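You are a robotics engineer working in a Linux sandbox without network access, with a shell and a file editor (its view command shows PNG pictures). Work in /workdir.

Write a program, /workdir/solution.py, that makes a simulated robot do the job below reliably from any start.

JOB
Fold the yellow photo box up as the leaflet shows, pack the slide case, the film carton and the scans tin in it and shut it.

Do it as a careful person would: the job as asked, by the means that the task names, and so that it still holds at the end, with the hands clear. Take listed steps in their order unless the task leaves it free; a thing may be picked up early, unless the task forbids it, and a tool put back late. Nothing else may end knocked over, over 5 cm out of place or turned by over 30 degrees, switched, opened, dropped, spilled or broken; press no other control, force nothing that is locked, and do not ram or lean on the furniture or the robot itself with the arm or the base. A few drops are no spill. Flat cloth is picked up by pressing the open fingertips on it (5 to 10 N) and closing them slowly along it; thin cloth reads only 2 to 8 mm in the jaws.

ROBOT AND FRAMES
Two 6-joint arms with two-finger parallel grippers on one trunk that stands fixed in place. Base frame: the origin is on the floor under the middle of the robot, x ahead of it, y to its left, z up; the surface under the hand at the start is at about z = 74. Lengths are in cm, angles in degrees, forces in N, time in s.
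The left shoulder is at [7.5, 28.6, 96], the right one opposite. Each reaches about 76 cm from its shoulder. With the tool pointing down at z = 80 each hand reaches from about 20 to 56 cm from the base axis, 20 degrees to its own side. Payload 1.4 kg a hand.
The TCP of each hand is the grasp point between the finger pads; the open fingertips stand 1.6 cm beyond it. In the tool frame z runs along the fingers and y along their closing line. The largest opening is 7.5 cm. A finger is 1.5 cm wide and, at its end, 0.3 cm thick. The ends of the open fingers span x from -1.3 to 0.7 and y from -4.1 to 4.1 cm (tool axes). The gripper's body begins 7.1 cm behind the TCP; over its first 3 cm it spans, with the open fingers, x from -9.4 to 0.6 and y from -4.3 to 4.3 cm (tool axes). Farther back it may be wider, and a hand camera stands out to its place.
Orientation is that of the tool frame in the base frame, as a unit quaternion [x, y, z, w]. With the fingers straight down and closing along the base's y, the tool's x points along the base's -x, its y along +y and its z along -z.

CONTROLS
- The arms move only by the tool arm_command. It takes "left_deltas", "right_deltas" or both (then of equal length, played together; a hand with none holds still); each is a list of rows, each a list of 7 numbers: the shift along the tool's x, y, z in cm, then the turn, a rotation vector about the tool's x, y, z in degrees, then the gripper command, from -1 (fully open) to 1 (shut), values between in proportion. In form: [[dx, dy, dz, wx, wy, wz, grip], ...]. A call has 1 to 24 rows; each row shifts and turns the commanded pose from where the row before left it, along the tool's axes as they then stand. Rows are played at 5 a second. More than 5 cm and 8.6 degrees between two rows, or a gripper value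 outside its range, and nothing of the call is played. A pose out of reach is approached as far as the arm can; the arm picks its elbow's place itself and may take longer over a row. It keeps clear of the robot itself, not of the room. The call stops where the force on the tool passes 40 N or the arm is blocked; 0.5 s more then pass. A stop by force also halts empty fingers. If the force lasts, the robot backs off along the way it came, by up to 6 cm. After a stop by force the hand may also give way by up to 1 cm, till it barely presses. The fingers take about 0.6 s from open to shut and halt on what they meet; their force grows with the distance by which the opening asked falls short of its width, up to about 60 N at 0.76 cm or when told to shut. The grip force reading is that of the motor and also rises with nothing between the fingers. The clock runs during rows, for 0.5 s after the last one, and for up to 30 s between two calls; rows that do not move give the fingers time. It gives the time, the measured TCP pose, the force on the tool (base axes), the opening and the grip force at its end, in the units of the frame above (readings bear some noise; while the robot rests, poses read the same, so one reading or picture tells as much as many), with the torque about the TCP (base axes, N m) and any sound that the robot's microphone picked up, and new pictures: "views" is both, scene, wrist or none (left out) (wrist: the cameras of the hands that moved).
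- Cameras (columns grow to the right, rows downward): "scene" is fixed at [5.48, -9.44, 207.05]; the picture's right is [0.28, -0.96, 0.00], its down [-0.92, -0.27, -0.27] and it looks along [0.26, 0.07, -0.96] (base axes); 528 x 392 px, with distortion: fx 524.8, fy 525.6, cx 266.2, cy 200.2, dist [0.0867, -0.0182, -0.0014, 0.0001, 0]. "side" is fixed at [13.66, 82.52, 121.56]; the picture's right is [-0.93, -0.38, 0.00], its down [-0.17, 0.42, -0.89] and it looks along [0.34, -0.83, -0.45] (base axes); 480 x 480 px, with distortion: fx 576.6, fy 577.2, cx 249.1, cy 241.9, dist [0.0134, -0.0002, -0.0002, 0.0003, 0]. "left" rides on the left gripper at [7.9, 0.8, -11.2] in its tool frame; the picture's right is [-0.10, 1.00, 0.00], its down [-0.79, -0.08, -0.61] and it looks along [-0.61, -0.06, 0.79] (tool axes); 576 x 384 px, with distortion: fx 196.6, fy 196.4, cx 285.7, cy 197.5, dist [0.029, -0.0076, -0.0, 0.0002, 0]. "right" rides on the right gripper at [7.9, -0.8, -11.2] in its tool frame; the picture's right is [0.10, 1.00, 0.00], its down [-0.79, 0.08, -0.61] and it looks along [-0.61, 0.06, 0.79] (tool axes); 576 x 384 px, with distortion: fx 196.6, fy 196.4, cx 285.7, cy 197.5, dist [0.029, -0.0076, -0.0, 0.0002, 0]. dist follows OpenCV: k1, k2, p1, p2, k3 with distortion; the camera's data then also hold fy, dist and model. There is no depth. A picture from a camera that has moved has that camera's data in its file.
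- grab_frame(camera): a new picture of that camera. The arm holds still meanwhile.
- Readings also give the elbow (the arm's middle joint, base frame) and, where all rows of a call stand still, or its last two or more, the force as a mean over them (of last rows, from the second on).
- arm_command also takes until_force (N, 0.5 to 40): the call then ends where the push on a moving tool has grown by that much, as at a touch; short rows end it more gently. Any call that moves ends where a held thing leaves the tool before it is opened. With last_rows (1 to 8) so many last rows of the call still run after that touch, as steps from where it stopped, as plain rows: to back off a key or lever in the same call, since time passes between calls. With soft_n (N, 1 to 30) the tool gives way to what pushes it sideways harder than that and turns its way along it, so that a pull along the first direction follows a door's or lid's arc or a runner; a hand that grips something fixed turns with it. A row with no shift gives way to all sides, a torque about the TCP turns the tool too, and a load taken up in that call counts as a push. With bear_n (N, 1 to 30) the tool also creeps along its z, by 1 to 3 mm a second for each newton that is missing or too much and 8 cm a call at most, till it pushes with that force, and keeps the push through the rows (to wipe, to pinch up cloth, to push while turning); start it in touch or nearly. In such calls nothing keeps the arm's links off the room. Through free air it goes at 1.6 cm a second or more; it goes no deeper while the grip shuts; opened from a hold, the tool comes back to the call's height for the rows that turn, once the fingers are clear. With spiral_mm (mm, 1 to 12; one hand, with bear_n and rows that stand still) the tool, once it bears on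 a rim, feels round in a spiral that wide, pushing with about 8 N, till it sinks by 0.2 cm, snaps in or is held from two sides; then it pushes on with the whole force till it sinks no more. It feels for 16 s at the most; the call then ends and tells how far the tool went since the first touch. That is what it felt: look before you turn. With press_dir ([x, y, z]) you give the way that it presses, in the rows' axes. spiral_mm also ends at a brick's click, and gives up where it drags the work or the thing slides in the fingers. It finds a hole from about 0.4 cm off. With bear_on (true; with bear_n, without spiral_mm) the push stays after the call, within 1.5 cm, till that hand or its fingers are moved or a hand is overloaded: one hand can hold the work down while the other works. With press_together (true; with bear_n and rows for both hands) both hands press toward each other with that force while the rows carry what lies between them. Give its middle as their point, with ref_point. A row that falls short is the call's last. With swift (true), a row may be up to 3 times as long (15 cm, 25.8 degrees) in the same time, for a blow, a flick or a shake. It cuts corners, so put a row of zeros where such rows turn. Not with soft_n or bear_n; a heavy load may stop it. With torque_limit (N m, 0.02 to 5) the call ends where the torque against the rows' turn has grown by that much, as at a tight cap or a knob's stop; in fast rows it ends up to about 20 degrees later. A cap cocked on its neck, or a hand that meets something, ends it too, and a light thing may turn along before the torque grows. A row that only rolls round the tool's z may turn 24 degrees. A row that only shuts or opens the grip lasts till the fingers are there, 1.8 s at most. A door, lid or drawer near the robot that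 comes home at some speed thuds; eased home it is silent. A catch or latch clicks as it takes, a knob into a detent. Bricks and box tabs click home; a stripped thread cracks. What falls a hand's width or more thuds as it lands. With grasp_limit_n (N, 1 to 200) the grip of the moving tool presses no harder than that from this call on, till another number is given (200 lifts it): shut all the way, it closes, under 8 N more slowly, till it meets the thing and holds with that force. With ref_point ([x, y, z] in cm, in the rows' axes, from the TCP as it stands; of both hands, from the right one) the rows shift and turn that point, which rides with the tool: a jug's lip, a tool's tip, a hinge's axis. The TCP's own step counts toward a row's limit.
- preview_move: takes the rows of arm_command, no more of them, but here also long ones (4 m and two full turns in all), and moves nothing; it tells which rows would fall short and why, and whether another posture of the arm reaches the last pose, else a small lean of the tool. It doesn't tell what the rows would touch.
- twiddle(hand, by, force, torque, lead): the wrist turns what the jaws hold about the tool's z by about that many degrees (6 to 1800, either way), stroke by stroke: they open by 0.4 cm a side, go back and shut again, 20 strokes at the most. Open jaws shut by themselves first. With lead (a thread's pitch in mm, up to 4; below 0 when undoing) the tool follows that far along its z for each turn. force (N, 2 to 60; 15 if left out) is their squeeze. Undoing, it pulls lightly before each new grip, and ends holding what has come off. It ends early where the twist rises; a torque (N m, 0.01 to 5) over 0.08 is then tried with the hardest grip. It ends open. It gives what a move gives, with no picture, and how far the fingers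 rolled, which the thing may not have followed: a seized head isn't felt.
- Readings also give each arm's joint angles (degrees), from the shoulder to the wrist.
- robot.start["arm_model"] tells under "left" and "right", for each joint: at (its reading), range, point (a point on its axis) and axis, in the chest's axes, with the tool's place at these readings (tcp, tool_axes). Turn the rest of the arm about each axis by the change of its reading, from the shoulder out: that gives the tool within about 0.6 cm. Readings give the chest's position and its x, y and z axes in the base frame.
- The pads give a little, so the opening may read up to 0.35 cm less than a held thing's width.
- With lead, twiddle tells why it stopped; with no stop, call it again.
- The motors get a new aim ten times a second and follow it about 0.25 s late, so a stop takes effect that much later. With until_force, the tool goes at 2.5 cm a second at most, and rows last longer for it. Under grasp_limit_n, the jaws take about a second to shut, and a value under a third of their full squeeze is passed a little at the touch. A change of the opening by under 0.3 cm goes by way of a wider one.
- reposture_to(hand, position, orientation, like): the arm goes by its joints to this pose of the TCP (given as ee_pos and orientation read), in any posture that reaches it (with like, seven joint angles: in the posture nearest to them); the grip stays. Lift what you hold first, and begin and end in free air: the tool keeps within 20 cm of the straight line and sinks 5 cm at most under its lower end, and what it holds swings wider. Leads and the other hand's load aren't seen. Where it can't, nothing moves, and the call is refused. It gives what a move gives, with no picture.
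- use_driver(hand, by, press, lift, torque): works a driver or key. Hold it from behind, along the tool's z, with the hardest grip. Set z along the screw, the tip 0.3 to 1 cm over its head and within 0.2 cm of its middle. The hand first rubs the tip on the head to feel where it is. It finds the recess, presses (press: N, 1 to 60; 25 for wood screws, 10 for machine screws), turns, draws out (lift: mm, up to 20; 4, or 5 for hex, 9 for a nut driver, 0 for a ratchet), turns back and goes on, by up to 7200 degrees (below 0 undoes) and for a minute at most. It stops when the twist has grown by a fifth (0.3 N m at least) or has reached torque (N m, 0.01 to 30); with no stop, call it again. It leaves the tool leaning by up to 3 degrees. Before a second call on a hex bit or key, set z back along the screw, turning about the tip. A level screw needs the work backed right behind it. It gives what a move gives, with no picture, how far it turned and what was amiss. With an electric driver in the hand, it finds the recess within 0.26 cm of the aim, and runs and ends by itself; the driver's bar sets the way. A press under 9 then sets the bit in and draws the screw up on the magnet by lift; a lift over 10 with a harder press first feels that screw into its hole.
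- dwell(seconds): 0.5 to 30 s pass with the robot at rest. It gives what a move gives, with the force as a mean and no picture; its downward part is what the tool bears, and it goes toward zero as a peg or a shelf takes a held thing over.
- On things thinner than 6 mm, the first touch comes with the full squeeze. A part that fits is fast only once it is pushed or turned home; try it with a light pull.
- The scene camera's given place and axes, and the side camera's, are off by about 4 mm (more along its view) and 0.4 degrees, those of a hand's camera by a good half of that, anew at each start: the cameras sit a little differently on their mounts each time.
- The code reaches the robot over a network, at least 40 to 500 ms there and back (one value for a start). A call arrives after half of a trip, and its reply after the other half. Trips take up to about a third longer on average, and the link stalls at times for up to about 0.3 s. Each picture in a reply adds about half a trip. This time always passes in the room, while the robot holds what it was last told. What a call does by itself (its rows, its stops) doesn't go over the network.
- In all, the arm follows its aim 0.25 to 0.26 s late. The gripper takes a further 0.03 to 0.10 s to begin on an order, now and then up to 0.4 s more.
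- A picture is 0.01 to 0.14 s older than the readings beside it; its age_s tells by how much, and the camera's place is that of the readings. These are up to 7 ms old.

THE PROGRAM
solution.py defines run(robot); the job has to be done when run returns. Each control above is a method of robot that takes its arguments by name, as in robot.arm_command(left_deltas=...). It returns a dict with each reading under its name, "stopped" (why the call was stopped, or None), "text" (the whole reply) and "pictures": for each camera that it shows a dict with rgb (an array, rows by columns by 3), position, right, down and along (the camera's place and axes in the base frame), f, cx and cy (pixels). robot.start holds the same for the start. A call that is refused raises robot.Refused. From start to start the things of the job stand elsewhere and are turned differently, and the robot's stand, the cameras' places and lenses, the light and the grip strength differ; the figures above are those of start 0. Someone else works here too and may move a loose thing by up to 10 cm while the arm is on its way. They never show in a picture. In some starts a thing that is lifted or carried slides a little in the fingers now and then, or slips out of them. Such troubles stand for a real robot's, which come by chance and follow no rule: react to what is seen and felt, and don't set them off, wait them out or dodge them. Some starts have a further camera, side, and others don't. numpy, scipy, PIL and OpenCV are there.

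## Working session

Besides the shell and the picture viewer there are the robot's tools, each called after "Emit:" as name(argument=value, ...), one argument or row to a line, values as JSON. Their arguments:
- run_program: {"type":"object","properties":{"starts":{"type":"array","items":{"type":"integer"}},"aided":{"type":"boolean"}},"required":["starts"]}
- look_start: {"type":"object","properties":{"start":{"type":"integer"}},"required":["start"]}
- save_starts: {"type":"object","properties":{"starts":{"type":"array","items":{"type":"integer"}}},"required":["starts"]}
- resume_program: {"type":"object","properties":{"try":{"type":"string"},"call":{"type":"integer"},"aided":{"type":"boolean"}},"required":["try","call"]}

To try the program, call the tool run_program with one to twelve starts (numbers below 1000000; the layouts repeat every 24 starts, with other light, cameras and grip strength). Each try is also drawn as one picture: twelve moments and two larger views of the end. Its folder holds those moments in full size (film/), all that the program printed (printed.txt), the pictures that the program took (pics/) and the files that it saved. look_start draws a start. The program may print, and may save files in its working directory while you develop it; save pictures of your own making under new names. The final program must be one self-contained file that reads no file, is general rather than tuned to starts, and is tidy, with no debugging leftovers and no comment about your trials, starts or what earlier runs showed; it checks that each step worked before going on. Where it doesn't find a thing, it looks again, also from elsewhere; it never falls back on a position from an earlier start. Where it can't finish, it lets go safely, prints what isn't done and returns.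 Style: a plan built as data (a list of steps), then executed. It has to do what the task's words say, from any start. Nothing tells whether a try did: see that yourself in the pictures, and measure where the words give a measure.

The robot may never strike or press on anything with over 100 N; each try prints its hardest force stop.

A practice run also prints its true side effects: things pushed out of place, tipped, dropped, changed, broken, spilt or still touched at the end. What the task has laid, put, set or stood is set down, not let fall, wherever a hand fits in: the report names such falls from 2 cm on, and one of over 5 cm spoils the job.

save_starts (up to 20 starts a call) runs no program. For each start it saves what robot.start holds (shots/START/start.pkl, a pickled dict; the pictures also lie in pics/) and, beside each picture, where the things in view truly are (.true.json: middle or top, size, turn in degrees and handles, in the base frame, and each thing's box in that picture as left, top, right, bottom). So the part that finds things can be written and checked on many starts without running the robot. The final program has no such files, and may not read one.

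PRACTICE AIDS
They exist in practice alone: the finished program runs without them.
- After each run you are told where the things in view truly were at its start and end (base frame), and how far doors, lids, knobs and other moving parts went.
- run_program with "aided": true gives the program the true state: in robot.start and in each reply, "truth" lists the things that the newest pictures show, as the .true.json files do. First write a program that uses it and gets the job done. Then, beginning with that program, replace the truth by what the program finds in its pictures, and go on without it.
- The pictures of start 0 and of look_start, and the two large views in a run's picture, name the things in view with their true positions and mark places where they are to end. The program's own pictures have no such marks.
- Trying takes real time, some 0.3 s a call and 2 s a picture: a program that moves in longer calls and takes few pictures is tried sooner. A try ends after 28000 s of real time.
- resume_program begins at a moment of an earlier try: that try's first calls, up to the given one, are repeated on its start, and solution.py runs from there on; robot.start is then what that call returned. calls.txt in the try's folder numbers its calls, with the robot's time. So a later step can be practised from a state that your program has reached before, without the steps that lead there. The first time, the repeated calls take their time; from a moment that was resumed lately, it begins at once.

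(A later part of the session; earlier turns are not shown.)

```bash
cd /workdir && cat src/f_plan.py
```

```text
# ---------------------------------------------------------------- choosing how to stand the hands
DOWN = np.diag([-1.0, 1.0, -1.0])
INNER, MIDDLE, OUTER = -1, 0, 1
LEANS = np.arange(-36, 37, 9)
PARK = {hand: joints_for(hand, np.array([25, 43.0 * s, 97]), DOWN)[0] for hand, s in HANDS.items()}


class Room:
    """What the arms have to keep clear of; slack lets them come that much nearer."""

    def __init__(self, points, slack=0.0):
        self.tree, self.slack = cKDTree(points), slack

    def gap(self, spheres):
        near = self.tree.query(spheres, distance_upper_bound=9)[0] + self.slack
        body = slice(0, len(ARM_SHAPE))
        above = (spheres[..., body, 2] - RADII[body] - TABLE).min(-1)
        return np.minimum(np.minimum((near - RADII).min(-1), above), np.minimum(trunk_gap(spheres) - 0.7, 5))


def strain(margin):
    """The cost of coming so near to a joint's limit."""
    return np.where(margin > 7, (np.maximum(16 - margin, 0) / 5) ** 2, np.inf)


def postures(hand, p, R, gaps, costs, room):
    """Of several ways through poses, those that the hand can take, the cheapest first: numbers, costs and spheres."""
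    q, margin = joints_for(hand, p, R)
    cost = np.where((abs(np.diff(q, axis=1)) < 120).all((1, 2)), costs + strain(margin.min(1)), np.inf)
    fit = np.argsort(cost)[:min(np.isfinite(cost).sum(), 4000 // p.shape[1])]
    if not len(fit):
        return fit, cost[fit], None
    spheres = arm_spheres(hand, q[fit], gaps)
    clear = room.gap(spheres).min(1)
    cost = cost[fit] + np.where(clear > 0.5, np.maximum(2 - clear, 0) ** 2, np.inf)
    order = np.argsort(cost)[:np.isfinite(cost).sum()]
    return fit[order], cost[order], spheres[order]


def choose(p, R, gaps, costs, room, holds=None, hands=HANDS):
    """Picks a hand and one of several ways through poses; holds gives the other hand's postures to hold the card.

    Gives (cost, hand, which way, the working arm's spheres, which hold).
    """
    best = (np.inf, None, None, None, None)
    for hand in hands:
        numbers, cost, spheres = postures(hand, p, R, gaps, costs, room)
        grips = None
        for k, i in enumerate(numbers[:14]):
            if cost[k] >= best[0]:
                break
            if holds is None:
                best = (cost[k], hand, i, spheres[k], None)
                break
            grips = grips or holds(OTHER[hand])
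            way_in = joints_for(hand, p[i, 0] + 3 * Z, R[i, 0])[0] - np.outer([9, 20, 34], np.eye(6)[0])
            swept = np.vstack([spheres[k, ::-1 - len(gaps) // 9], arm_spheres(hand, way_in, gaps[0])])
            for first in range(0, min(len(grips[0]), 900), 100):
                if cost[k] + grips[1][first] >= best[0]:
                    break
                part = slice(first, first + 100)
                clear = arms_gap(grips[2][part, 0], swept)
                total = cost[k] + grips[1][part] + np.where(clear > 3, np.maximum(5 - clear, 0) ** 2 / 2, np.inf)
                if total.min() < best[0]:
                    best = (total.min(), hand, i, spheres[k], grips[0][first + total.argmin()])
    return best


class Holds:
    """Tool poses (box frame) that keep the box in place, and their costs.

    With them go the opening, the panels touched, any push that is not straight down, and the way off the card.
    """

    def __init__(self, spots, R, contact, costs, gap=0.0, touched=(), push=None, away=Z):
        self.p, self.R = spots - R @ contact, R
        self.costs, self.gap, self.touched, self.push, self.away = costs, gap, touched, push, np.array(away)

    def poses(self, box, which=slice(None)):
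        return box[0] + apply(box[1], self.p[which]), box[1] @ self.R[which]


FRONT = family('front wall') + ['left front ear', 'right front ear']


def tip_holds(spots):
    """The shut fingertips press on one of the spots (x, y, cost)."""
    tilts = np.vstack([[0, 0], grid([14, 26, 36], np.arange(0, 360, 45))])
    options = grid(np.arange(len(spots)), np.arange(len(tilts)), np.arange(0, 360, 30)).astype(int)
    spot, (tilt, way) = spots[options[:, 0]], tilts[options[:, 1]].T
    R = turn(np.c_[cosd(way), sind(way), 0 * way], tilt) @ turn(Z, options[:, 2]) @ DOWN
    slant = np.degrees(np.arccos(unit(R @ (TCP + TIP * Z)) @ -Z))
    costs, steep = spot[:, 2] + (slant / 22) ** 2 + (tilt / 35) ** 2, slant < 38
    return Holds(spot[steep] * [1, 1, 0] + CARD * Z, R[steep], TIP * Z, costs[steep])


def ear_holds():
    """The slanting edges of the open fingers press on both back ears."""
    tilts = np.array([28.0, 33, 38])
    return Holds(np.array([0, 7.7, 5.4]), turn(X, -tilts) @ turn(Z, 90) @ DOWN, np.array([-3.1, 0, -0.5]),
                 ((tilts - 35) / 8) ** 2, OPEN, ['left back ear', 'right back ear'])


def rim_holds():
    """The shut fingertips lean on the top of the front wall, the wrist well out."""
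    x, tilt, lean, twist = grid([-4, 0, 4], [32, 38], [-20, -10, 0, 10, 20], [0, 90, 180]).T
    R = turn(X, tilt) @ turn(Y, lean) @ DOWN @ turn(Z, twist)
    spots = np.outer(x, X) + [0, -7.2, WALL + CARD] + R @ (0.9 * X) * (twist == 90)[:, None]
    return Holds(spots, R, TIP * Z, (lean / 20) ** 2 + (x / 6) ** 2 + (twist != 90) / 2, 0.0, FRONT, [0, 4.5, -15])


def foremost(R):
    """The corner of the shut fingertips that lies farthest toward the lid, in the box's axes from the tips' middle."""
    corners = grid([-1.1, 0.6], [-0.3, 0.3], 0) @ R.T
    return corners[corners[:, 1].argmax()]


def stop_holds():
    """The shut fingertips stand against the outside of the front wall, below the way of the flap."""
    tilt, twist = grid([33, 40, 47], [0, 30, 50, 70]).T
    R = turn(X, tilt) @ DOWN @ turn(Z, twist)
    spots = np.array([[0, -7.8, 4.6] - foremost(each) for each in R])
    return Holds(spots, R, TIP * Z, ((tilt - 37) / 12) ** 2 + ((twist - 60) / 60) ** 2, 0.0, FRONT, [0, 0.8, 0], [0, -0.75, 0.65])


class Stroke:
    """The work of one hand about a panel's hinge, while the other may take one of some holds.

    A way is (along, out, up, roll, gap, finger): the place of the inner or outer fingertip, or of
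    the point between them, from the hinge; how far the wrist leans in over the hinge; the opening.
    A seventh number leans the hand along the hinge.
    A stance is (shift along the hinge, lean along it, extra roll, turn of the tool about its own z).
    Later lists angles that the card will take during the stroke; alone lists ways that follow when the other hand has let go.
    """

    def __init__(self, hinge, ways, stances, touched, holds=None, later=(), hands=HANDS, alone=()):
        panel = PANELS[hinge]
        self.origin, self.axes = panel.hinge * [1, 1, 0], np.column_stack([panel.axis, panel.out, Z])
        self.ways, self.stances, self.touched = np.array(ways, float), stances, touched
        self.holds, self.later, self.hands, self.alone = holds, later, hands, alone
        self.costs = ((stances[:, :3] / [5, 22, 14]) ** 2).sum(1)
        self.costs -= self.costs.min()
        self.hand = self.stance = None
        self.press = np.array([18.0, 21.0])

    def poses(self, box, ways, stance=None):
        """Tool positions, orientations and the fingertip's places in the room."""
        shift, lean, roll, twist = np.moveaxis((self.stance if stance is None else stance)[..., None], -2, 0)
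        ways = np.atleast_2d(ways)
        R = self.axes @ turn(X, ways[:, 3] + roll) @ turn(Y, lean + ways[:, 6:].sum(1)) @ DOWN
        tips = self.origin + (ways[:, :3] + shift[..., None] * X) @ self.axes.T
        p = tips - apply(R @ turn(Z, (twist + 90) % 180 - 90), TIP * Z + (ways[:, 4] * ways[:, 5] / 2)[:, None] * Y)
        return box[0] + apply(box[1], p), box[1] @ (R @ turn(Z, twist)), box[0] + apply(box[1], tips)

    def way_of(self, box, pose, gap, finger):
        """The way that the tool is at."""
        axes, R = box[1] @ self.axes, pose[1] @ turn(Z, -self.stance[3])
        tip = pose[0] + R @ turn(Z, (self.stance[3] + 90) % 180 - 90) @ [0, gap * finger / 2, TIP]
        tip = (tip - box[0] - box[1] @ self.origin) @ axes - self.stance[0] * X
        closing = R[:, 1] @ axes
        return np.array([*tip, heading(closing[1:]) - self.stance[2], gap, finger])

    def adopt(self, box, hand, R):
        """Takes the orientation that a hand already has as the stance."""
        roll, lean, twist = Rotation.from_matrix((box[1] @ self.axes).T @ R @ DOWN).as_euler('XYZ', degrees=True)
        self.hand, self.stance = hand, np.array([0, lean, roll, -twist])

    def feet(self):
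        """The points of the box frame that need the table under them."""
        low = self.ways[(self.ways[:, 2] < 0.5) & (self.ways[:, 3] < 5)]
        outer = low[:, :3] + np.outer(low[:, 4] + 0.7, Y)
        return np.vstack([0.85 * PANELS['base'].corners, 12 * Y, self.origin + outer @ self.axes.T])

    def stance_costs(self, box):
        """The cost of each stance; where ways follow alone, the right hand has to reach those too."""
        if not len(self.alone):
            return self.costs
        return self.costs + strain(joints_for('right', *self.poses(box, self.alone, self.stances)[:2])[1].min(-1))

    def rough_costs(self, places):
        """How hard the stroke is with the box at each of many places, by the joints' limits and the trunk alone."""
        box, plain = frame(places[:, None, None]), self.stances[:, 0] == abs(self.stances[:, 0]).min()
        p, R, _ = self.poses(box, self.ways[np.unique(np.linspace(0, len(self.ways) - 1, 4).round().astype(int))], self.stances[plain])
        bulk = p[..., None, :] + np.array([[8.6, 0, -12.1], [-8.6, 0, -9], [-4.4, 0, -18]]) @ transposed(R)
        best, by_trunk = np.full(len(places), np.inf), ((bulk[..., 0] < 21) & (bulk[..., 2] < 91)).any(-1)
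        for hand in self.hands:
            cost = (strain(np.where(by_trunk, 0, joints_for(hand, p, R)[1]).min(2)) + self.stance_costs(box)[..., plain]).min(1)
            if self.holds and self.holds.touched:
                margin = joints_for(OTHER[hand], *self.holds.poses(box))[1][:, 0]
                cost += (strain(margin) + self.holds.costs).min(1)
            best = np.minimum(best, cost)
        return best


# ---------------------------------------------------------------- the ways of the fingers
def polar(radius, angle, outside=0.0):
    """(out, up) of a point on a panel folded to this angle, or so far outside its middle plane."""
    return np.array([radius * cosd(angle) + outside * sind(angle), CARD / 2 + radius * sind(angle) - outside * cosd(angle)])


def pinch_ways(width, angle, roll, most=135):
    """The inner fingertip bears on the card inside the crease; the outer pad takes the panel's edge up.

    Gives the ways from the open set-down to the full roll, the panel's angle at the end, and the
    opening that keeps it from being folded farther than most.
    """
    foot = np.clip(width * cosd(angle) + 0.8 - OPEN, max(-0.8 - angle / 13, -3.2), -0.8)
    level = min(angle / 6 - 4, 0)
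    rolls = np.linspace(level, roll, 5)
    rise = (width * sind(angle - level) + foot * sind(level) - foot * sind(rolls)) / width
    ahead = np.interp(np.degrees(np.arcsin(np.clip(rise, -1, 1))), [0, 32, 50], [0, 32, 90])
    gaps = np.r_[min(width * cosd(angle) + 1.2 - foot, OPEN), width * cosd(ahead) - foot * cosd(rolls)]
    shut = max(width * cosd(most - 45) - foot * cosd(45), 0.5)
    ways = [[0, foot, CARD, r, max(gap, shut), INNER] for r, gap in zip([level, *rolls], gaps)]
    return np.array(ways), min(roll + ahead[-1], most), shut


def sprung_back(angle):
    """Where a crease comes to rest after it was folded this far."""
    return max(0.58 * angle - 8, 0.4 * angle)


def fold_stroke(name, enough):
    first, last = (pinch_ways(span(name), angle, 45)[0] for angle in (0, min(enough, 50)))
    ways = np.vstack([first[0] + [0, 0, 7, 0, 0, 0], first[[0, 3, 5]], last[[0, 3, 5]]])
    return Stroke(name, ways, grid([-1.5, 0, 1.5], LEANS, [0], [0, 180]), family(name))


def tuck_stroke(name, upright=82):
    """The outer pad takes the ear round by its far end, nearly onto the side wall, and lets it back."""
    side = PANELS[name].parent
    end = PANELS[name].out @ PANELS[side].axis
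    path = [(4.9, 1.2, 1.5), (4.8, 3.0, 1.5), (4.0, 4.1, 1.6), (2.2, 4.4, 1.8), (0.3, 4.3, 1.8), (-1.7, 3.8, 1.9),
            (-3.2, 2.4, 2.1), (-3.6, 0.6, 2.3), (-2.8, 3.0, 2.4), (0.4, 4.2, 3.0), (1.4, 4.2, 7)]
    ways = ([[end * 12.2, polar(5.2, upright)[0] + 3.0, height, -6, 6.5, OUTER] for height in (7.5, 1.5)] +
            [[end * (7.33 + beyond), *polar(height, upright, -inward), -6, 4.5, OUTER] for beyond, inward, height in path])
    spots = np.c_[grid([-4.5, 0, 4.5], [2, 5, 10]), np.tile([0, 0, 0.8], 3)] * [1, -PANELS[name].out[1], 1]
    return Stroke(side, ways, grid([0], [-14, 0, 14], [-6, 0], 90 - 90 * end + np.arange(-30, 31, 15)), [name, side], tip_holds(spots))


def nudge_stroke(side):
    """The outer pad nudges a side wall upright."""
    ways = [[0, out, up, -4, 5.5, OUTER] for out, up in ((3.7, 8), (3.7, 3.9), (-0.1, 3.9), (2, 4.2), (2, 8))]
    spots = np.c_[grid([-4.5, 0, 4.5], [-4, 0, 4, 10]), np.tile([0, 0, 0, 0.5], 3)]
    return Stroke(side, ways, grid([-3, 0, 3], LEANS, [-8, 0], [0, 180]), family(side), tip_holds(spots))


def front_ways(states):
    """The inner fingertip hooks the inner wall near its edge and takes the three front panels through states.

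    A state gives their angles, the fingertip's distance from the inner wall's crease, the roll and the opening.
    Gives the ways and the pushes that the creases need along them.
    """
    ways, pushes = [], []
    for wall, top, inner, touch, roll, gap in states:
        angle = wall + top + inner
        edge = polar(5.32, wall) + polar(0.67, wall + top) + polar(5.09, angle) - 2 * polar(0, 0)
        lying = max(angle, 105 + roll)
        ways.append([0, *(edge + polar(touch - 5.09, lying, np.interp(angle, [130, 200], [0.45, 0.15])) - polar(0, 0)), roll, gap, INNER])
        pushes.append([0, -2.5 * sind(lying), 2.5 * min(cosd(lying), 0)])
    return np.array(ways), np.array(pushes)


RAISING = [(0, 1, 21, 3.6, -42, 0), (2, 5, 32, 3.6, -42, 0), (8, 9, 40, 3.6, -42, 0), (21, 11, 43, 3.6, -42, 0),
           (45, 11, 44, 3.6, -40, 0), (68, 11, 44, 3.6, -35, 0), (82, 12, 46, 3.6, -30, 0)]
ROLLING = [(48, 2, 24, 3.4, -35, 6), (68, 9, 38, 3.5, -32, 6), (86, 12, 46, 3.6, -26, 6), (90, 17, 66, 3.6, -17, 6),
           (90, 22, 92, 3.6, -8, 5.4)]
DRAGGING = np.array([[0, out, up, roll, gap, INNER]
                     for out, up, roll, gap in ((-3.5, 4.2, -5, 4.2), (-3.5, 3.1, 0, 3.7), (-3.0, 2.2, 0, 3.2), (-2.2, 1.7, 0, 2.4))])
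RESUMING = np.array([[0, out, up, roll, gap, OUTER] for out, up, roll, gap in (
    (7, 6, -35, OPEN), (4.5, 2.6, -35, OPEN), (2.4, 2.8, -35, OPEN), (0.2, 3.3, -33, OPEN), (0.3, 3.6, -18, 5.8))])
# With the front wall in the jaws the hand leans along it, until the gripper's rail bears on the wall top.
TAMPING = np.array([[0, -0.33, up, 0, 0.9, MIDDLE, lean] for up, lean in ((1.7, 0), (1.7, -21), (1.6, -25))])
RAIL = np.array([-12.2, 0, 3.9])    # from the fingertips
FRONT_STANCES = grid([-1.5, 0, 1.5], LEANS, [-8, 0, 8], [0, 180])


def raise_stroke():
    before = [[0, 13.0, height, -42, 0, INNER] for height in (6, 0.8)]
    spots = np.c_[grid([-4.5, 0, 4.5], [0, 4]), [0.4, 0.6, 0, 0.2, 0.4, 0.6]]
    return Stroke('front wall', np.vstack([before, front_ways(RAISING)[0]]), FRONT_STANCES, family('front wall'), tip_holds(spots))


def roll_stroke():
    ways = front_ways(ROLLING)[0]
    before = ways[0] + [[0, 2.5, 3, 0, 0, 0], [0, 2, 0, 0, 0, 0]]
    ways = np.pad(np.vstack([before, ways, DRAGGING[0]]), [(0, 0), (0, 1)])
    return Stroke('front wall', ways, grid([5.3], [0], [0], [180]), FRONT, ear_holds(), hands=['right'], alone=TAMPING[[0, 2]])


def lock_stroke():
    return Stroke('front wall', [[0, -0.5, up, 0, 0, MIDDLE] for up in (8, 6.4, 5.6)], grid([0], [-9, 0, 9], [-8, 0], [0, 180]), PANELS)


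def lid_point(wall, lid, along, outside):
    """(out, up) from the back wall's hinge of a point so far along the lid."""
    return polar(WALL, wall) + polar(along, wall + lid, outside) - polar(0, 0)


LIFTING = [(0, 0, -33), (22, 1, -10), (44, 2, 12), (64, 3, 27), (80, 5, 30), (93, 6, 31)]


def lift_stroke():
    """The jaws hold the left wing while the back wall and the lid go through states (wall, lid, roll)."""
    ways = np.array([[-7.9, *(lid_point(wall, lid, 6.8, -3.0) + TIP * np.array([sind(roll), -cosd(roll)])), roll, 3.5, MIDDLE]
                     for wall, lid, roll in LIFTING])
    later = [{'back wall': wall, 'lid': lid} for wall, lid, _ in LIFTING[3:]]
    return Stroke('back wall', np.vstack([ways[0] + [0, 3.5, 5.5, 0, 0, 0], ways]), grid([0], [0], [-6, 0, 6], [87]),
                  family('back wall'), rim_holds(), later)


def lid_ways(states, reach=None):
    """The shut fingertips push the lid from behind through states (wall, lid); gives the ways and the pushes.

    With a reach they go straight down, so far ahead of the back wall.
    """
    ways = [[0, *(lid_point(wall, lid, (reach + 0.45) / sind(lid) if reach else 5.5, CARD / 2) + [0.4, -0.3]), -38, 0, MIDDLE] for wall, lid in states]
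    pushes = [[0, -(1.5 + lid / 30) * sind(wall + lid) - 1.5 * (lid < 45), (1.5 + lid / 30) * cosd(wall + lid)] for wall, lid in states]
    return np.array(ways), np.array(pushes)


SHUTTING = [(50, 5), (70, 15), (88, 27), (90, 40), (90, 50), (90, 58), (90, 65)]


def shut_stroke(wall=37, lid=0):
    edge = lid_point(wall, lid, 14.25, 0)
    behind = [[0, *(edge + polar(along, 52, 3)), -38, 0, MIDDLE] for along in (4, -6)]
    later = [{'back wall': wall, 'lid': lid} for wall, lid in SHUTTING[2::2]]
    return Stroke('back wall', np.vstack([behind, lid_ways([*SHUTTING[::3], (90, 90)])[0]]),
                  grid([-1.5, 0, 1.5], [-16, -8, 0, 8, 16], [-5, 0, 5], [270]), family('back wall'), stop_holds(), later)


def press_stroke():
    way = lid_ways([(90, 90)])[0][0]
    return Stroke('back wall', [way + [0, 0, 6, 0, 0, 0], way], grid([0], [-16, 0, 16], [5, 20, 38], [270]), PANELS)


def pack_stroke():
    """The right hand reaches down into each quarter of the box."""
    ways = [[x, y - 7.65, up, 0, 5, MIDDLE] for x, y, up in ((-3.3, -2.5, 1), (3.3, 2.5, 1), (3.3, 2.5, 8))]
    return Stroke('back wall', ways, grid([0], [-20, -10, 0, 10], [-20, -10, 0, 10], [0, 90, 180, 270]), PANELS, hands=['right'])


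def carry_stroke(side, angle):
    """The jaws take a raised side wall."""
    out, up = polar(3.0, angle)
    ways = [[0, out, height, np.clip(angle - 90, -8, 0), 4.5, MIDDLE] for height in (7.5, up)]
    return Stroke(side, ways, grid([-4, 0, 4], LEANS, [-8, 0, 8], [0, 180]), family(side))


def grasps(thing):
    """Tool poses in the thing's frame that hold it between the pads, how far each would turn it on shutting, and costs."""
    askew = [0] if thing.round else np.array([-1, 0, 1]) * (OPEN - thing.size[1]) * 7
    yaw, skew, tilt = grid(np.arange(0, 360, 30 if thing.round else 180), askew, np.arange(-48, 49, 8)).T
    R = turn(Z, yaw) @ turn(Y, tilt) @ DOWN
    lowest = np.minimum(R @ [0.7, 0, TIP], R @ [-1.3, 0, TIP])[:, 2]
    p = np.c_[(R @ [0.3, 0, -1.0])[:, :2], max(thing.size[2] - 2.1, 0.5) - lowest]
    return p, R, skew, (tilt / 28) ** 2 + 2.0 * (skew != 0)
```

```bash
cd /workdir && cat src/g_job.py src/h_run.py
```

```text
# ---------------------------------------------------------------- the robot at the table
AXES = np.arange(25, 54, 1.5), np.arange(-20, 29, 2.0), np.arange(-45, 61, 5.0)
PLACES = grid(*AXES)          # where the box may be slid to
MIDST = np.array([38, 5, 0])  # where the two arms work together best
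LOOKOUTS = [('right', (32, -28, 100)), ('right', (48, -15, 98)), ('left', (42, 15, 100))]
BEARABLE = 9                  # the highest cost at which a stroke is still tried


class Worker:
    """Looks, gets about and moves the fingers along strokes."""

    def __init__(self, robot):
        self.robot = robot
        self.belief = Belief(robot.start)
        self.arms = Arms(robot, self.belief)
        self.things, self.table, self.leaflet = make_things(), None, None
        self.holding, self.away = None, Z

    # ----- looking
    def angle(self, hinge):
        return self.belief[hinge][0]

    def view(self, name):
        view = View(name, self.robot.grab_frame(camera=name)['pictures'][name], self.belief.mounts[name])
        self.belief.expect((name, 'play'), 0)
        view.eye, view.axes = self.belief.camera(view)
        for hand in HANDS:
            view.hide(self.arms.spheres(hand), RADII + (0.6 if hand == name else 1.5))
            if hand != name:
                pivots = chain(hand, self.arms.joints(hand))[0]
                view.hide(np.vstack([np.linspace(pivots[i], pivots[i + 1], 7) for i in (1, 2)]), np.full(14, 6.5))
        return view

    def look(self, name, *hinges):
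        """Brings the estimate of the box up to date from one camera; the named hinges may be anywhere."""
        view = self.view(name)
        if not self.belief.fit(view, hinges):
            kept = self.belief.x.copy(), self.belief.cov.copy()
            place = find_box(view, self.belief.angles(), self.belief['box'], (12.5, 12.5, 32))
            self.belief.expect('box', place, [1.2, 1.2, 4])
            if not self.belief.fit(view, hinges):
                self.belief.x, self.belief.cov = kept
                raise Failed('the box was not seen')
        view.eye, view.axes = self.belief.camera(view)
        return view

    def watch(self, view):
        """Brings the places of the loose things up to date from a view; those that it does not show stay as they are."""
        colours, loose = Colours(view, self.things), [thing for thing in self.things if thing.packed is None]
        options = [[(None, 0.65)] + [(place, merit) for place, merit in thing.candidates(colours)
                                     if merit > 0.65 and self.table.outside(place) < 6 and self.leaflet_gap(place) > 0]
                   for thing in loose]

        def merit(choice):
            places = [place[:2] for place, _ in choice if place is not None]
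            return sum(merit for _, merit in choice) - 9 * sum(norm(a - b) < 3 for a, b in combinations(places, 2))

        for thing, (place, _) in zip(loose, max(product(*options), key=merit)):
            if place is not None:
                thing.place = place

    def search(self, things):
        """Looks for things from above and then through the hands' cameras, until all of them are seen."""
        for thing in things:
            thing.place = None
        for hand in HANDS:
            self.park(hand)
        self.watch(self.view('scene'))
        for hand, p in LOOKOUTS:
            if any(thing.place is None for thing in things):
                self.go(hand, np.array(p, float), DOWN)
                self.arms.wait(0.5)
                self.watch(self.view(hand))
                self.park(hand)
        for thing in things:
            if thing.place is None:
                raise Failed(f'the {thing.name} was not found')

    def survey(self):
        """Finds the box, the table, the leaflet and the things."""
        views = [self.view(hand) for hand in HANDS]
        for hand in HANDS:
            self.arms.swing(hand, PARK[hand])
        self.belief.expect('box', find_box(self.view('scene'), {}, (40, 10, 0), (22.5, 30, 56)), [1.2, 1.2, 3])
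        scene = self.look('scene')
        for view in views:
            self.belief.fit(view)
            view.eye, view.axes = self.belief.camera(view)
        self.table, (p, R) = find_table(scene, self.belief['box']), self.belief.box()
        card = p + self.card(parts=['face'])[::3] @ R.T
        for view in (*views, scene):
            view.hide(card, np.full(len(card), 2.0))
        self.leaflet = find_leaflet([*views, scene], self.table, p)
        self.search(self.things)

    # ----- what stands about
    def leaflet_gap(self, points):
        """How far points lie from the leaflet, seen from above."""
        local = (points[..., :2] - self.leaflet[:2]) @ turn(Z, self.leaflet[2])[:2, :2]
        return np.maximum(-local[..., 0], abs(local[..., 1]) - 22)

    def card(self, angles=None, skip=(), parts=('face', 'rim')):
        """Points of the card in the box frame, with some hinges at other angles."""
        poses = panel_poses({**self.belief.angles(), **(angles or {})})
        return np.vstack([card_points(poses, part, [n for n in PANELS if n == 'base' or n not in skip]) for part in parts])

    def body(self, thing, box=None):
        """Points of a thing in the room."""
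        if thing.packed is None:
            return np.zeros((0, 3)) if thing.place is None else thing.at(thing.place, thing.body)
        p, R = box or self.belief.box()
        return p + thing.at(thing.packed, thing.body, CARD - TABLE) @ R.T

    def room(self, skip=(), states=(None,), box=None, slack=0.0):
        """What stands about, without the panels and things to skip, with the card in each of some states."""
        p, R = box = box or self.belief.box()
        card = np.vstack([self.card(angles, skip) for angles in states])
        leaflet = leaflet_face(np.linspace(-22, 22, 30)[:, None], np.linspace(0, 1.03, 20)) - X
        points = [p + card[card[:, 2] > 0.9] @ R.T, frame(self.leaflet)[0] + leaflet @ frame(self.leaflet)[1].T]
        return Room(np.vstack(points + [self.body(thing, box) for thing in self.things if thing not in skip]), slack)

    # ----- getting about
    def route(self, hand, q):
        """The postures that lead to q, by a detour where the straight way is not clear, and how much room they lack."""
        room, other, start = self.room(), self.arms.spheres(OTHER[hand]), self.arms.joints(hand)

        def raised(joints, height):
            p, R = tool_pose(hand, joints)
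            return joints_for(hand, p + height * Z, R)[0]

        def clearance(route):
            ways = np.vstack([np.linspace(a, b, 12) for a, b in zip(route, route[1:])])
            spheres = arm_spheres(hand, joints_for(hand, *self.belief.true_pose(hand, ways))[0], self.arms.gap(hand))
            gaps = np.minimum(np.minimum(room.gap(spheres), arms_gap(spheres, other) - 1), spheres[..., 2].min(1) - TABLE - 1)
            wanted = np.interp(np.arange(len(gaps)), [0, 4, len(gaps) - 5, len(gaps) - 1], [gaps[0] - 0.3, 2, 2, gaps[-1] - 0.3])
            return (gaps - np.minimum(wanted, 2)).min()

        ups = [(raised(start, height), raised(q, height)) for height in (5, 10, 16)]
        detours = [[]] + [way for a, b in ups for way in ([(a + b) / 2], [a], [b], [a, b])]
        detours += [[PARK[hand]]] + [[a, PARK[hand], b] for a, b in ups]
        routes = [[start, *detour, q] for detour in sorted(detours, key=len)
                  if all(joints_for(hand, *tool_pose(hand, v))[1] > 1 for v in detour)]
        best = next((route for route in routes if clearance(route) >= 0), None) or max(routes, key=clearance)
        return best[1:], -clearance(best)

    def travel(self, hand, q):
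        """Takes the arm to a posture; the other arm makes way where it must and can."""
        (route, lack), other = self.route(hand, q), OTHER[hand]
        if lack > 0.5 and other != self.holding and abs(self.arms.joints(other) - PARK[other]).max() > 5:
            aside, lack_aside = self.route(other, PARK[other])
            if lack_aside < lack:
                for posture in aside:
                    self.arms.swing(other, posture)
                route, _ = self.route(hand, q)
        for posture in route:
            self.arms.swing(hand, posture)

    def go(self, hand, p, R):
        self.belief.expect((hand, 'play'), 0)
        self.travel(hand, self.belief.reading_for(hand, p, R))

    def park(self, hand):
        if abs(self.arms.joints(hand) - PARK[hand]).max() > 5:
            self.travel(hand, PARK[hand])

    def make_way(self, hand, spheres):
        """Parks the hand if it is near where the other arm is going to be."""
        if arms_gap(self.arms.spheres(hand), spheres) < 6:
            self.park(hand)

    def withdraw(self):
        """Lets go of everything and takes both hands away."""
        self.let_go()
        self.arms.leaning.clear()
        for hand in HANDS:
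            if self.arms.pose(hand)[0][2] < TABLE + 9:
                if self.arms.gap(hand) > 0.2:
                    self.arms.grip(hand, min(self.arms.gap(hand) + 2, OPEN), rows=4)
                self.arms.shift(hand, 8 * Z, speed=6)
        for hand in sorted(HANDS, key=lambda hand: -HANDS[hand] * self.arms.pose(hand)[0][1]):
            self.park(hand)

    def recover(self):
        """Takes the hands away and finds the box and the loose things anew."""
        self.withdraw()
        self.belief.loosen('box', [1.5, 1.5, 5])
        self.look('scene')
        self.search([thing for thing in self.things if thing.packed is None])

    # ----- holding the box and working on it
    def hold(self, hand, holds, which):
        """Keeps the box in place for the other hand."""
        (p, R), away = holds.poses(self.belief.box(), which), self.belief.box()[1] @ holds.away
        self.make_way(OTHER[hand], arm_spheres(hand, joints_for(hand, p + np.outer([0, 7], away), R)[0], holds.gap))
        self.go(hand, p + 7 * away, R)
        self.arms.grip(hand, holds.gap, rows=3, grasp_limit_n=25)
        if holds.touched:
            self.confirm(hand)
            p, R = holds.poses(self.belief.box(), which)
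            self.arms.settle(hand, p + 2 * away, R)
        self.arms.follow(hand, [p + away, p], [R, R], speed=12)
        self.holding, self.away = hand, away
        if holds.push:
            stopped = self.arms.follow(hand, p, R, pushes=self.belief.box()[1] @ holds.push, points=p + R @ (TIP * Z), rest=1)
            self.arms.leaning.add(hand)
        else:
            stopped = self.arms.bear(hand, 17)
        if stopped:
            raise Failed('the box could not be held')

    def let_go(self):
        if self.holding:
            hand, self.holding = self.holding, None
            self.arms.shift(hand, 9 * self.away, speed=15)
            self.arms.leaning.discard(hand)

    def confirm(self, hand):
        """Looks whether the box is about where the hand went for it."""
        before = self.belief['box'].copy()
        self.look(hand)
        if norm((self.belief['box'] - before) / [3, 3, 9]) > 1:
            raise Failed('the box has moved')

    def consider(self, stroke, box, skip=(), angles=None, held=None):
        """The best choice of hand, stance and hold for a stroke; held gives the spheres of a hand that holds already."""
        p, R, _ = stroke.poses(box, stroke.ways, stroke.stances)
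        task = p, R, stroke.ways[:, 4], stroke.stance_costs(box), self.room([*stroke.touched, *skip], [angles], box)
        if held is not None:
            return choose(*task, lambda hand: ([0], np.zeros(1), held[None, None]), set(stroke.hands) - {self.holding})
        if not stroke.holds:
            return choose(*task, hands=stroke.hands)
        states = [{**(angles or {}), **later} for later in ({}, *stroke.later)]
        holds, room = stroke.holds, self.room([*stroke.holds.touched, *skip], states, box)
        p, R = holds.poses(box)
        return choose(*task, lambda hand: postures(hand, p[:, None], R[:, None], holds.gap, holds.costs, room), stroke.hands)

    def supported(self, stroke, places):
        """Whether the table is under the box and the fingertips that bear on it."""
        p, R = frame(places)
        return self.table.outside(p[..., None, :] + stroke.feet() @ transposed(R)).max(-1) < 0

    def within_reach(self, stroke, skip=()):
        """Gives the choice for a stroke with the box where it is."""
        choice = self.consider(stroke, self.belief.box(), skip)
        if choice[0] > BEARABLE or not self.supported(stroke, self.belief['box']):
            raise OutOfReach(stroke)
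        return choice

    def take_stance(self, stroke):
        """Lets one hand hold the box if the stroke needs it, and brings the other over the stroke's start."""
        box, cost, which = self.belief.box(), np.inf, None
        if self.holding and stroke.holds and norm(stroke.holds.poses(box)[0] - self.arms.pose(self.holding)[0]).min() < 2:
            cost, hand, i, spheres, _ = self.consider(stroke, box, held=self.arms.spheres(self.holding))
        if cost > 3:
            self.let_go()
            cost, hand, i, spheres, which = self.within_reach(stroke)
        stroke.hand, stroke.stance = hand, stroke.stances[i]
        if which is not None:
            self.hold(OTHER[hand], stroke.holds, which)
        elif not self.holding:
            self.make_way(OTHER[hand], spheres)
        self.come_over(stroke)

    def come_over(self, stroke):
        p, R, _ = stroke.poses(self.belief.box(), stroke.ways[0])
        self.go(stroke.hand, p[0], R[0])
        self.arms.grip(stroke.hand, stroke.ways[0, 4], rows=3, grasp_limit_n=30)
        self.confirm(stroke.hand)

    def course(self, stroke, ways, pushes=None, gaps=None, at=0 * Z):
        """What the arms need to follow ways; pushes are (along, out, up) in N, at so far from the fingertip."""
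        box, ways = self.belief.box(), np.atleast_2d(ways)
        p, R, tips = stroke.poses(box, ways)
        if pushes is not None:
            pushes = np.broadcast_to(pushes, tips.shape) @ (box[1] @ stroke.axes).T
        return stroke.hand, p, R, ways[:, 4] if gaps is None else gaps, pushes, tips + box[1] @ stroke.axes @ at

    def trace(self, stroke, ways, pushes=None, gaps=None, at=0 * Z, **options):
        """Takes the fingers through ways."""
        return self.arms.follow(*self.course(stroke, ways, pushes, gaps, at), **options)

    def approach(self, stroke, way):
        p, R, _ = stroke.poses(self.belief.box(), way)
        self.arms.settle(stroke.hand, p[0], R[0], way[4])

    def insist(self, stroke, way, push, **options):
        """Pushes on toward a way until the fingertip is there; gives the push that it took."""
        push = np.array(push, float)
        for _ in range(3):
            self.trace(stroke, way, push, rest=1, **options)
            miss = way[:3] - self.way(stroke, way[5])[:3]
            if miss @ unit(push) < 0.25:
                break
            push += np.clip(3 * miss, -2, 2)
        return push

    def set_down(self, stroke, way):
        """Lowers the fingertips until they bear on the card or the table."""
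        for height in (1, 0.15, -0.1, -0.35, -0.6):
            self.trace(stroke, way + [0, 0, height, 0, 0, 0], speed=8 if height == 1 else 3, rest=height < 1)
            if height < 1 and self.arms.force(stroke.hand)[2] > 7:
                break

    def way(self, stroke, finger):
        return stroke.way_of(self.belief.box(), self.arms.pose(stroke.hand), self.arms.gap(stroke.hand), finger)


# ---------------------------------------------------------------- the plan
class Step:
    """What to do, the stroke that has to be within reach for it, and the angles that it leaves."""

    def __init__(self, words, action, args, stroke, leaves):
        self.words, self.action, self.args, self.stroke, self.leaves = words, action, args, stroke, leaves


def fold_step(name, enough, most):
    return Step(f'fold the {name} up', Job.fold, (name, enough, most), fold_stroke(name, enough), {name: enough + 6})


def make_plan(job):
    """The steps in the leaflet's order; of the two sides, the one that is easier to reach comes first."""
    sides = [fold_step(side, 79, 144) for side in ('right side', 'left side')]
    sides.sort(key=lambda step: min(job.consider(step.stroke, job.belief.box(), job.things)[0], 20)
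               + 20 * (not job.supported(step.stroke, job.belief['box'])))
    ears = [f'{side} {end} ear' for end in ('back', 'front') for side in ('left', 'right')]
    return [
        *sides,
        Step('lift the edge of the inner wall', Job.fold, ('inner wall', 14, 144), fold_stroke('inner wall', 14), {'inner wall': 20}),
        *[Step(f'turn the {ear} in', Job.tuck, (ear,), tuck_stroke(ear), {ear: 88}) for ear in ears],
        Step('fold the front wall up', Job.raise_front, (), raise_stroke(), {'front wall': 46}),
        *[Step(f'set the {side} upright', Job.nudge, (side,), nudge_stroke(side), {}) for side in ('left side', 'right side')],
        Step('roll the inner wall over the ears', Job.roll_front, (), roll_stroke(), ROLLED),
        fold_step('left wing', 88, 155), fold_step('right wing', 88, 155), fold_step('flap', 45, 108),
        Step('fold the back wall up', Job.raise_back, (), lift_stroke(), {'back wall': 38}),
        *[Step(f'pack the {thing.name}', Job.pack, (thing,), pack_stroke(), {}) for thing in job.things],
        Step('shut the lid', Job.shut, (), shut_stroke(), {})]


def carry_out(job, steps):
    """Does the first of the steps; where it fails, looks at everything anew and tries again."""
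    step, trouble = steps[0], None
    for _ in range(7):
        try:
            if isinstance(trouble, OutOfReach):
                job.relocate([Step(step.words, step.action, step.args, trouble.stroke, step.leaves), *steps[1:]])
            return step.action(job, *step.args)
        except OutOfReach as error:
            trouble = error
        except Failed as error:
            trouble = error
            job.recover()
    raise trouble


def run(robot):
    job, plan = Job(robot), None
    try:
        job.survey()
        plan = make_plan(job)
        while plan:
            carry_out(job, plan)
            plan.pop(0)
        print('The box is folded, packed and shut.')
    except (Failed, robot.Refused) as error:
        print(f'Stopped: {error}. Not done:', '; '.join(step.words for step in plan) if plan else 'the whole job')
    try:
        job.withdraw()
    except (Failed, robot.Refused) as error:
        print(f'The hands could not be taken all the way back: {error}')
```

```bash
cd /workdir && cat src/g_lfold.py
```

```text
# ---------------------------------------------------------------- folding
ROLLED = {'front wall': 90, 'wall top': 76, 'inner wall': 103, 'left side': 89, 'right side': 89,
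          'left front ear': 90, 'right front ear': 90, 'left back ear': 92, 'right back ear': 88}
UNROLLED = {**ROLLED, 'front wall': 52, 'wall top': 37, 'inner wall': 66, 'left side': 85, 'right side': 85}
SHUT = {'back wall': 88, 'lid': 92, 'flap': 88}
AJAR = [{'back wall': wall, 'lid': lid, 'flap': flap} for wall, lid, flap in ((88, 83, 50), (88, 70, 75), (52, 48, 65), (48, 24, 60))]


class Job(Mover):
    """The folds of the leaflet."""

    def fold(self, name, enough, most):
        """Folds a flat panel up with one hand, pinch by pinch, until it rests at the angle that is enough."""
        stroke = fold_stroke(name, enough)
        self.take_stance(stroke)
        for _ in range(8):
            if self.angle(name) > enough:
                return self.trace(stroke, self.way(stroke, INNER) + [0, 0, 6, 0, 0, 0])
            self.pinch(stroke, name, most)
        raise Failed(f'the {name} does not stay up')

    def pinch(self, stroke, name, most):
        """Takes a panel as far over as one pinch and one roll of the hand will, and looks where it stays."""
        angle = self.angle(name)
        ways, reached, shut = pinch_ways(span(name), angle, 45 if angle > 4 else 28, most)
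        self.set_down(stroke, ways[0])
        ways[:, 2] = self.way(stroke, INNER)[2]
        stopped = self.trace(stroke, ways[1], [0, 0, -stroke.press[0]], gaps=shut, rest=3, grasp_limit_n=14 if angle < 4 else 10)
        stroke.press += -6 if stopped else 0.6 * np.clip(21 - self.arms.force(stroke.hand)[2], -8, 5)
        if not stopped:
            ways[:, :2] = self.way(stroke, INNER)[:2]
            pushes = np.linspace([0, 0, -stroke.press[0]], [0, -4 * (angle > 45), -stroke.press[1]], 5)[1:]
            stopped = self.trace(stroke, ways[2:], pushes, gaps=shut, spin=22, rest=3 if angle > 18 else 0)
            stroke.press[1] += -6 if stopped else 0.6 * np.clip(21 - self.arms.force(stroke.hand)[2], -8, 5)
        if angle > 55 and not stopped:
            self.arms.wait(12)
        way = self.way(stroke, INNER)
        way[4] = OPEN
        self.trace(stroke, [way, [0, way[1], 1.2, 25, OPEN, INNER], [0, way[1], 2.5, 0, OPEN, INNER]], rest=1)
        if stopped:
            self.arms.swing(stroke.hand, self.arms.goal[stroke.hand])
        self.belief.loosen('box', [0.6, 0.6, 2])
        self.belief.expect(name, max(sprung_back(reached), angle), 8)
        if 'side' in name and angle > 45:
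            for ear in family(name)[1:]:
                self.belief.expect(ear, -7, 6)
        self.look(stroke.hand, name)

    def tuck(self, name):
        """Turns an ear in, nearly onto its side wall, so that it springs back to a right angle."""
        side = PANELS[name].parent
        stroke = tuck_stroke(name, self.angle(side))
        self.take_stance(stroke)
        ways = tuck_stroke(name, self.angle(side)).ways
        self.trace(stroke, ways[:2])
        self.trace(stroke, ways[2:10], speed=7, rest=8)
        self.trace(stroke, ways[10:], rest=1)
        self.belief.loosen('box', [0.5, 0.5, 2])
        self.belief.expect(side, self.angle(side) - 3, 6)
        self.belief.expect(name, 85, 8)
        self.look(stroke.hand, name)
        if self.angle(name) < 68:
            raise Failed(f'the {name} does not stay in')

    def nudge(self, side):
        """Sets a side wall as upright as its crease will leave it."""
        stroke = nudge_stroke(side)
        self.take_stance(stroke)
        self.trace(stroke, stroke.ways[:3], rest=3)
        self.trace(stroke, stroke.ways[3:])
        self.belief.expect(side, 84, 3)

    def raise_front(self):
        """Hooks the lifted edge of the inner wall and takes the front wall upright."""
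        if self.angle('inner wall') < 12:
            self.fold('inner wall', 14, 144)
        stroke, (ways, pushes) = raise_stroke(), front_ways(RAISING)
        self.take_stance(stroke)
        self.approach(stroke, stroke.ways[1])
        self.trace(stroke, ways, pushes, speed=5, rest=8)
        self.trace(stroke, [ways[-2], ways[-3] + [0, 2, 1, 0, 0, 0], ways[-3] + [0, 4, 4, 10, 0, 0]], rest=1)
        self.belief.loosen('box', [0.4, 0.4, 1.5])
        self.belief.expect('front wall', 48, 6)
        self.belief.expect('inner wall', 25, 5)
        self.look(stroke.hand, 'front wall')
        if self.angle('front wall') < 28:
            raise Failed('the front wall did not come up')

    def roll_front(self):
        """Rolls the wall top and the inner wall over the ears and presses the inner wall's tabs into the base."""
        if self.angle('front wall') < 75:
            self.roll()
        if self.arms.clicks < 2:
            self.lock_front()
        for name in family('front wall'):
            self.belief.expect(name, 90, 2)

    def roll(self):
        stroke, (ways, pushes) = roll_stroke(), front_ways(ROLLING)
        self.take_stance(stroke)
        hand, self.arms.clicks = stroke.hand, 0
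        if self.angle('wall top') < 25:
            self.approach(stroke, stroke.ways[1])
            self.trace(stroke, ways, pushes, speed=4)
        else:
            self.trace(stroke, RESUMING[:2])
            self.trace(stroke, RESUMING[2:], [0, -3, 0], speed=4)
        self.trace(stroke, DRAGGING[0], [0, 1, -4], speed=4, grasp_limit_n=20)
        self.let_go()
        for way in DRAGGING[1:]:
            if self.trace(stroke, way, [0, 0, -3], speed=3):
                self.trace(stroke, way, [0, 0, -3], speed=3)
        self.trace(stroke, TAMPING[0], gaps=0.0, rest=6, grasp_limit_n=30)
        self.trace(stroke, TAMPING[1], gaps=0.0, spin=20, grasp_limit_n=8)
        for newtons, gap in ((10, 0.0), (22, 0.0), (27, 0.0), (24, 1.1), (8, 1.1), (26, 1.1)):
            self.trace(stroke, TAMPING[2], [0, 0, -newtons], gap, RAIL, speed=2, spin=10, rest=3)
            if self.arms.clicks >= 2 and newtons > 20:
                break
        self.trace(stroke, TAMPING[1], gaps=2.5, spin=10)
        self.trace(stroke, [0, 0, 9, 0, 4, MIDDLE], rest=1)
        self.belief.loosen('box', [0.5, 1, 2])
        self.find_front(hand)

    def find_front(self, hand):
        """Looks whether the inner wall has stayed in."""
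        if self.belief.decide(self.view(hand), [ROLLED] if self.arms.clicks >= 2 else [ROLLED, UNROLLED]) != 0:
            for name, angle in (ROLLED if self.arms.clicks >= 2 else UNROLLED).items():
                self.belief.expect(name, angle, 6)
            raise Failed('the inner wall does not stay in')

    def lock_front(self):
        """Presses the wall top down until both tabs have clicked into their slots."""
        stroke = lock_stroke()
        self.take_stance(stroke)
        for along in (0, -4.5, 4.5):
            ways = stroke.ways + [along, 0, 0, 0, 0, 0]
            self.approach(stroke, ways[1])
            for newtons in (8, 15, 22):
                self.trace(stroke, ways[2], [0, 0, -newtons], speed=2, rest=2)
            self.trace(stroke, ways[0], rest=1)
            if self.arms.clicks >= 2:
                return
            self.find_front(stroke.hand)
        raise Failed('the tabs did not click')

    def raise_back(self):
        """Takes the lid by a wing and swings the back wall upright, long enough for its crease to set."""
        stroke = lift_stroke()
        self.take_stance(stroke)
        self.approach(stroke, stroke.ways[0] - [0, 1, 1.5, 0, 0, 0])
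        self.trace(stroke, stroke.ways[1])
        self.arms.grip(stroke.hand, 0.0, rows=4, grasp_limit_n=10)
        for way in stroke.ways[2:]:
            self.trace(stroke, way, gaps=0.0)
        self.arms.wait(15)
        way = np.array([self.way(stroke, MIDDLE)[0] + 1.9, *stroke.ways[-1, 1:4], 3.0, MIDDLE])
        self.trace(stroke, way, speed=3, rest=2)
        self.belief.expect('back wall', 40, 6)
        self.belief.expect('lid', 0, 4)
        self.belief.expect('left wing', 91, 3)
        self.trace(stroke, way + [0, 0, 3, -10, 0, 0], rest=1)
        self.let_go()
        self.belief.loosen('box', [0.5, 0.5, 2])
        self.look(stroke.hand, 'back wall')
        if self.angle('back wall') < 24:
            raise Failed('the back wall did not come up')

    def shut(self):
        """Shuts the lid, and looks from where it shows against the table whether it stays so."""
        self.press_lid(self.lower_lid() if self.angle('lid') < 65 else None)
        p, R = self.belief.box()
        self.park('left')
        self.go('right', p + R @ [-6, -10, 13], DOWN)
        self.arms.wait(5)
        self.belief.loosen('box', [0.5, 0.8, 2])
        if self.belief.decide(self.view('right'), [SHUT, *AJAR]) != 0 or self.angle('back wall') + self.angle('lid') < 172:
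            raise Failed('the lid does not stay shut')

    def press_lid(self, stroke):
        """Keeps the lid pressed home until its creases have set."""
        if not stroke:
            stroke = press_stroke()
            self.take_stance(stroke)
        (way,), (push,) = lid_ways([(90, 92)], self.reach_on_lid(stroke))
        self.insist(stroke, way, push, speed=2)
        self.arms.wait(25)
        self.trace(stroke, way + [0, 0, 1.5, 0, 0, 0], speed=1)
        self.trace(stroke, way + [0, 3, 7, 0, 0, 0])
        self.arms.leaning.clear()
        for name, angle in SHUT.items():
            self.belief.expect(name, angle, 4)

    def lower_lid(self):
        """Pushes the back wall upright and the lid down; the other hand stops the box, then guides the flap in."""
        stroke, (ways, pushes) = shut_stroke(self.angle('back wall'), self.angle('lid')), lid_ways(SHUTTING)
        self.take_stance(stroke)
        self.trace(stroke, stroke.ways[1])
        for way, push in zip(ways, pushes):
            self.trace(stroke, way, push, speed=5)
            if norm(self.arms.force(stroke.hand)) > 16:
                self.back_off(stroke)
                raise Failed('a wing stands on a side wall')
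        poke = Stroke('front wall', [], np.zeros((1, 4)), ())
        poke.adopt(self.belief.box(), self.holding, self.arms.pose(self.holding)[1])
        self.holding = None
        self.arms.leaning = set(HANDS)
        if not any(self.guide_flap(stroke, poke, depth) for depth in (0.2, 0.7, 1.2)):
            self.back_off(stroke)
            raise Failed('the flap does not go in')
        return stroke

    def back_off(self, stroke):
        """Lets the lid come up again."""
        self.trace(stroke, lid_ways(SHUTTING[3::-1])[0])
        self.trace(stroke, stroke.ways[1::-1])
        self.belief.loosen('box', [1, 2, 3])
        for name, angle in AJAR[-1].items():
            self.belief.expect(name, angle, 8)

    def reach_on_lid(self, stroke):
        return np.clip(-self.way(stroke, MIDDLE)[1], 3.5, 6.5)

    def guide_flap(self, stroke, poke, depth):
        """With the lid held ajar, bends the flap in past the front wall and lowers the lid onto it; tells whether it is in."""
        ahead = foremost(self.belief.box()[1].T @ self.arms.pose(poke.hand)[1]) @ poke.axes
        flap = np.array([[0, out - ahead[1], up - ahead[2], 0, 0, MIDDLE] for out, up in (
            (4.5, 8), (4.3, 12.3), (0.8, 10.3), (-2.3 - depth, 8.6), (-2.1 - depth, 7.7), (-1.3, 7.2), (1.5, 7.0))])
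        (way,), (push,) = lid_ways([(90, 65)], self.reach_on_lid(stroke))
        self.trace(stroke, way, push)
        self.trace(poke, flap[:2], rest=2)
        self.belief.loosen('box', [0.4, 1, 2])
        for name, angle, spread in (('back wall', 88, 3), ('lid', 64, 5), ('flap', min(self.angle('flap'), 65), 6)):
            self.belief.expect(name, angle, spread)
        self.look(poke.hand)
        lid, pushes = lid_ways([(90, angle) for angle in (66, 72, 79, 87)], self.reach_on_lid(stroke))
        self.insist(stroke, lid[0], pushes[0], speed=3)
        self.trace(poke, flap[2])
        push = self.insist(poke, flap[3], [0, -4, -1], speed=3)
        for k, share in ((1, 1), (2, 1), (3, 0)):
            courses = self.course(stroke, lid[k], pushes[k] + [0, -2 * share, 0]), self.course(poke, flap[k + 3], push * share)
            self.arms.send({course[0]: self.arms.rows(*course, least=9 - 4 * share) for course in courses})
        self.trace(poke, flap[:2], rest=2)
        down = self.way(stroke, MIDDLE)[2] < lid[2, 2] + 0.2
        self.belief.loosen('box', [0.4, 0.8, 2])
        return self.belief.decide(self.view(poke.hand), [{**SHUT, 'lid': 87}, *AJAR[:2]]) == 0 and down
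```

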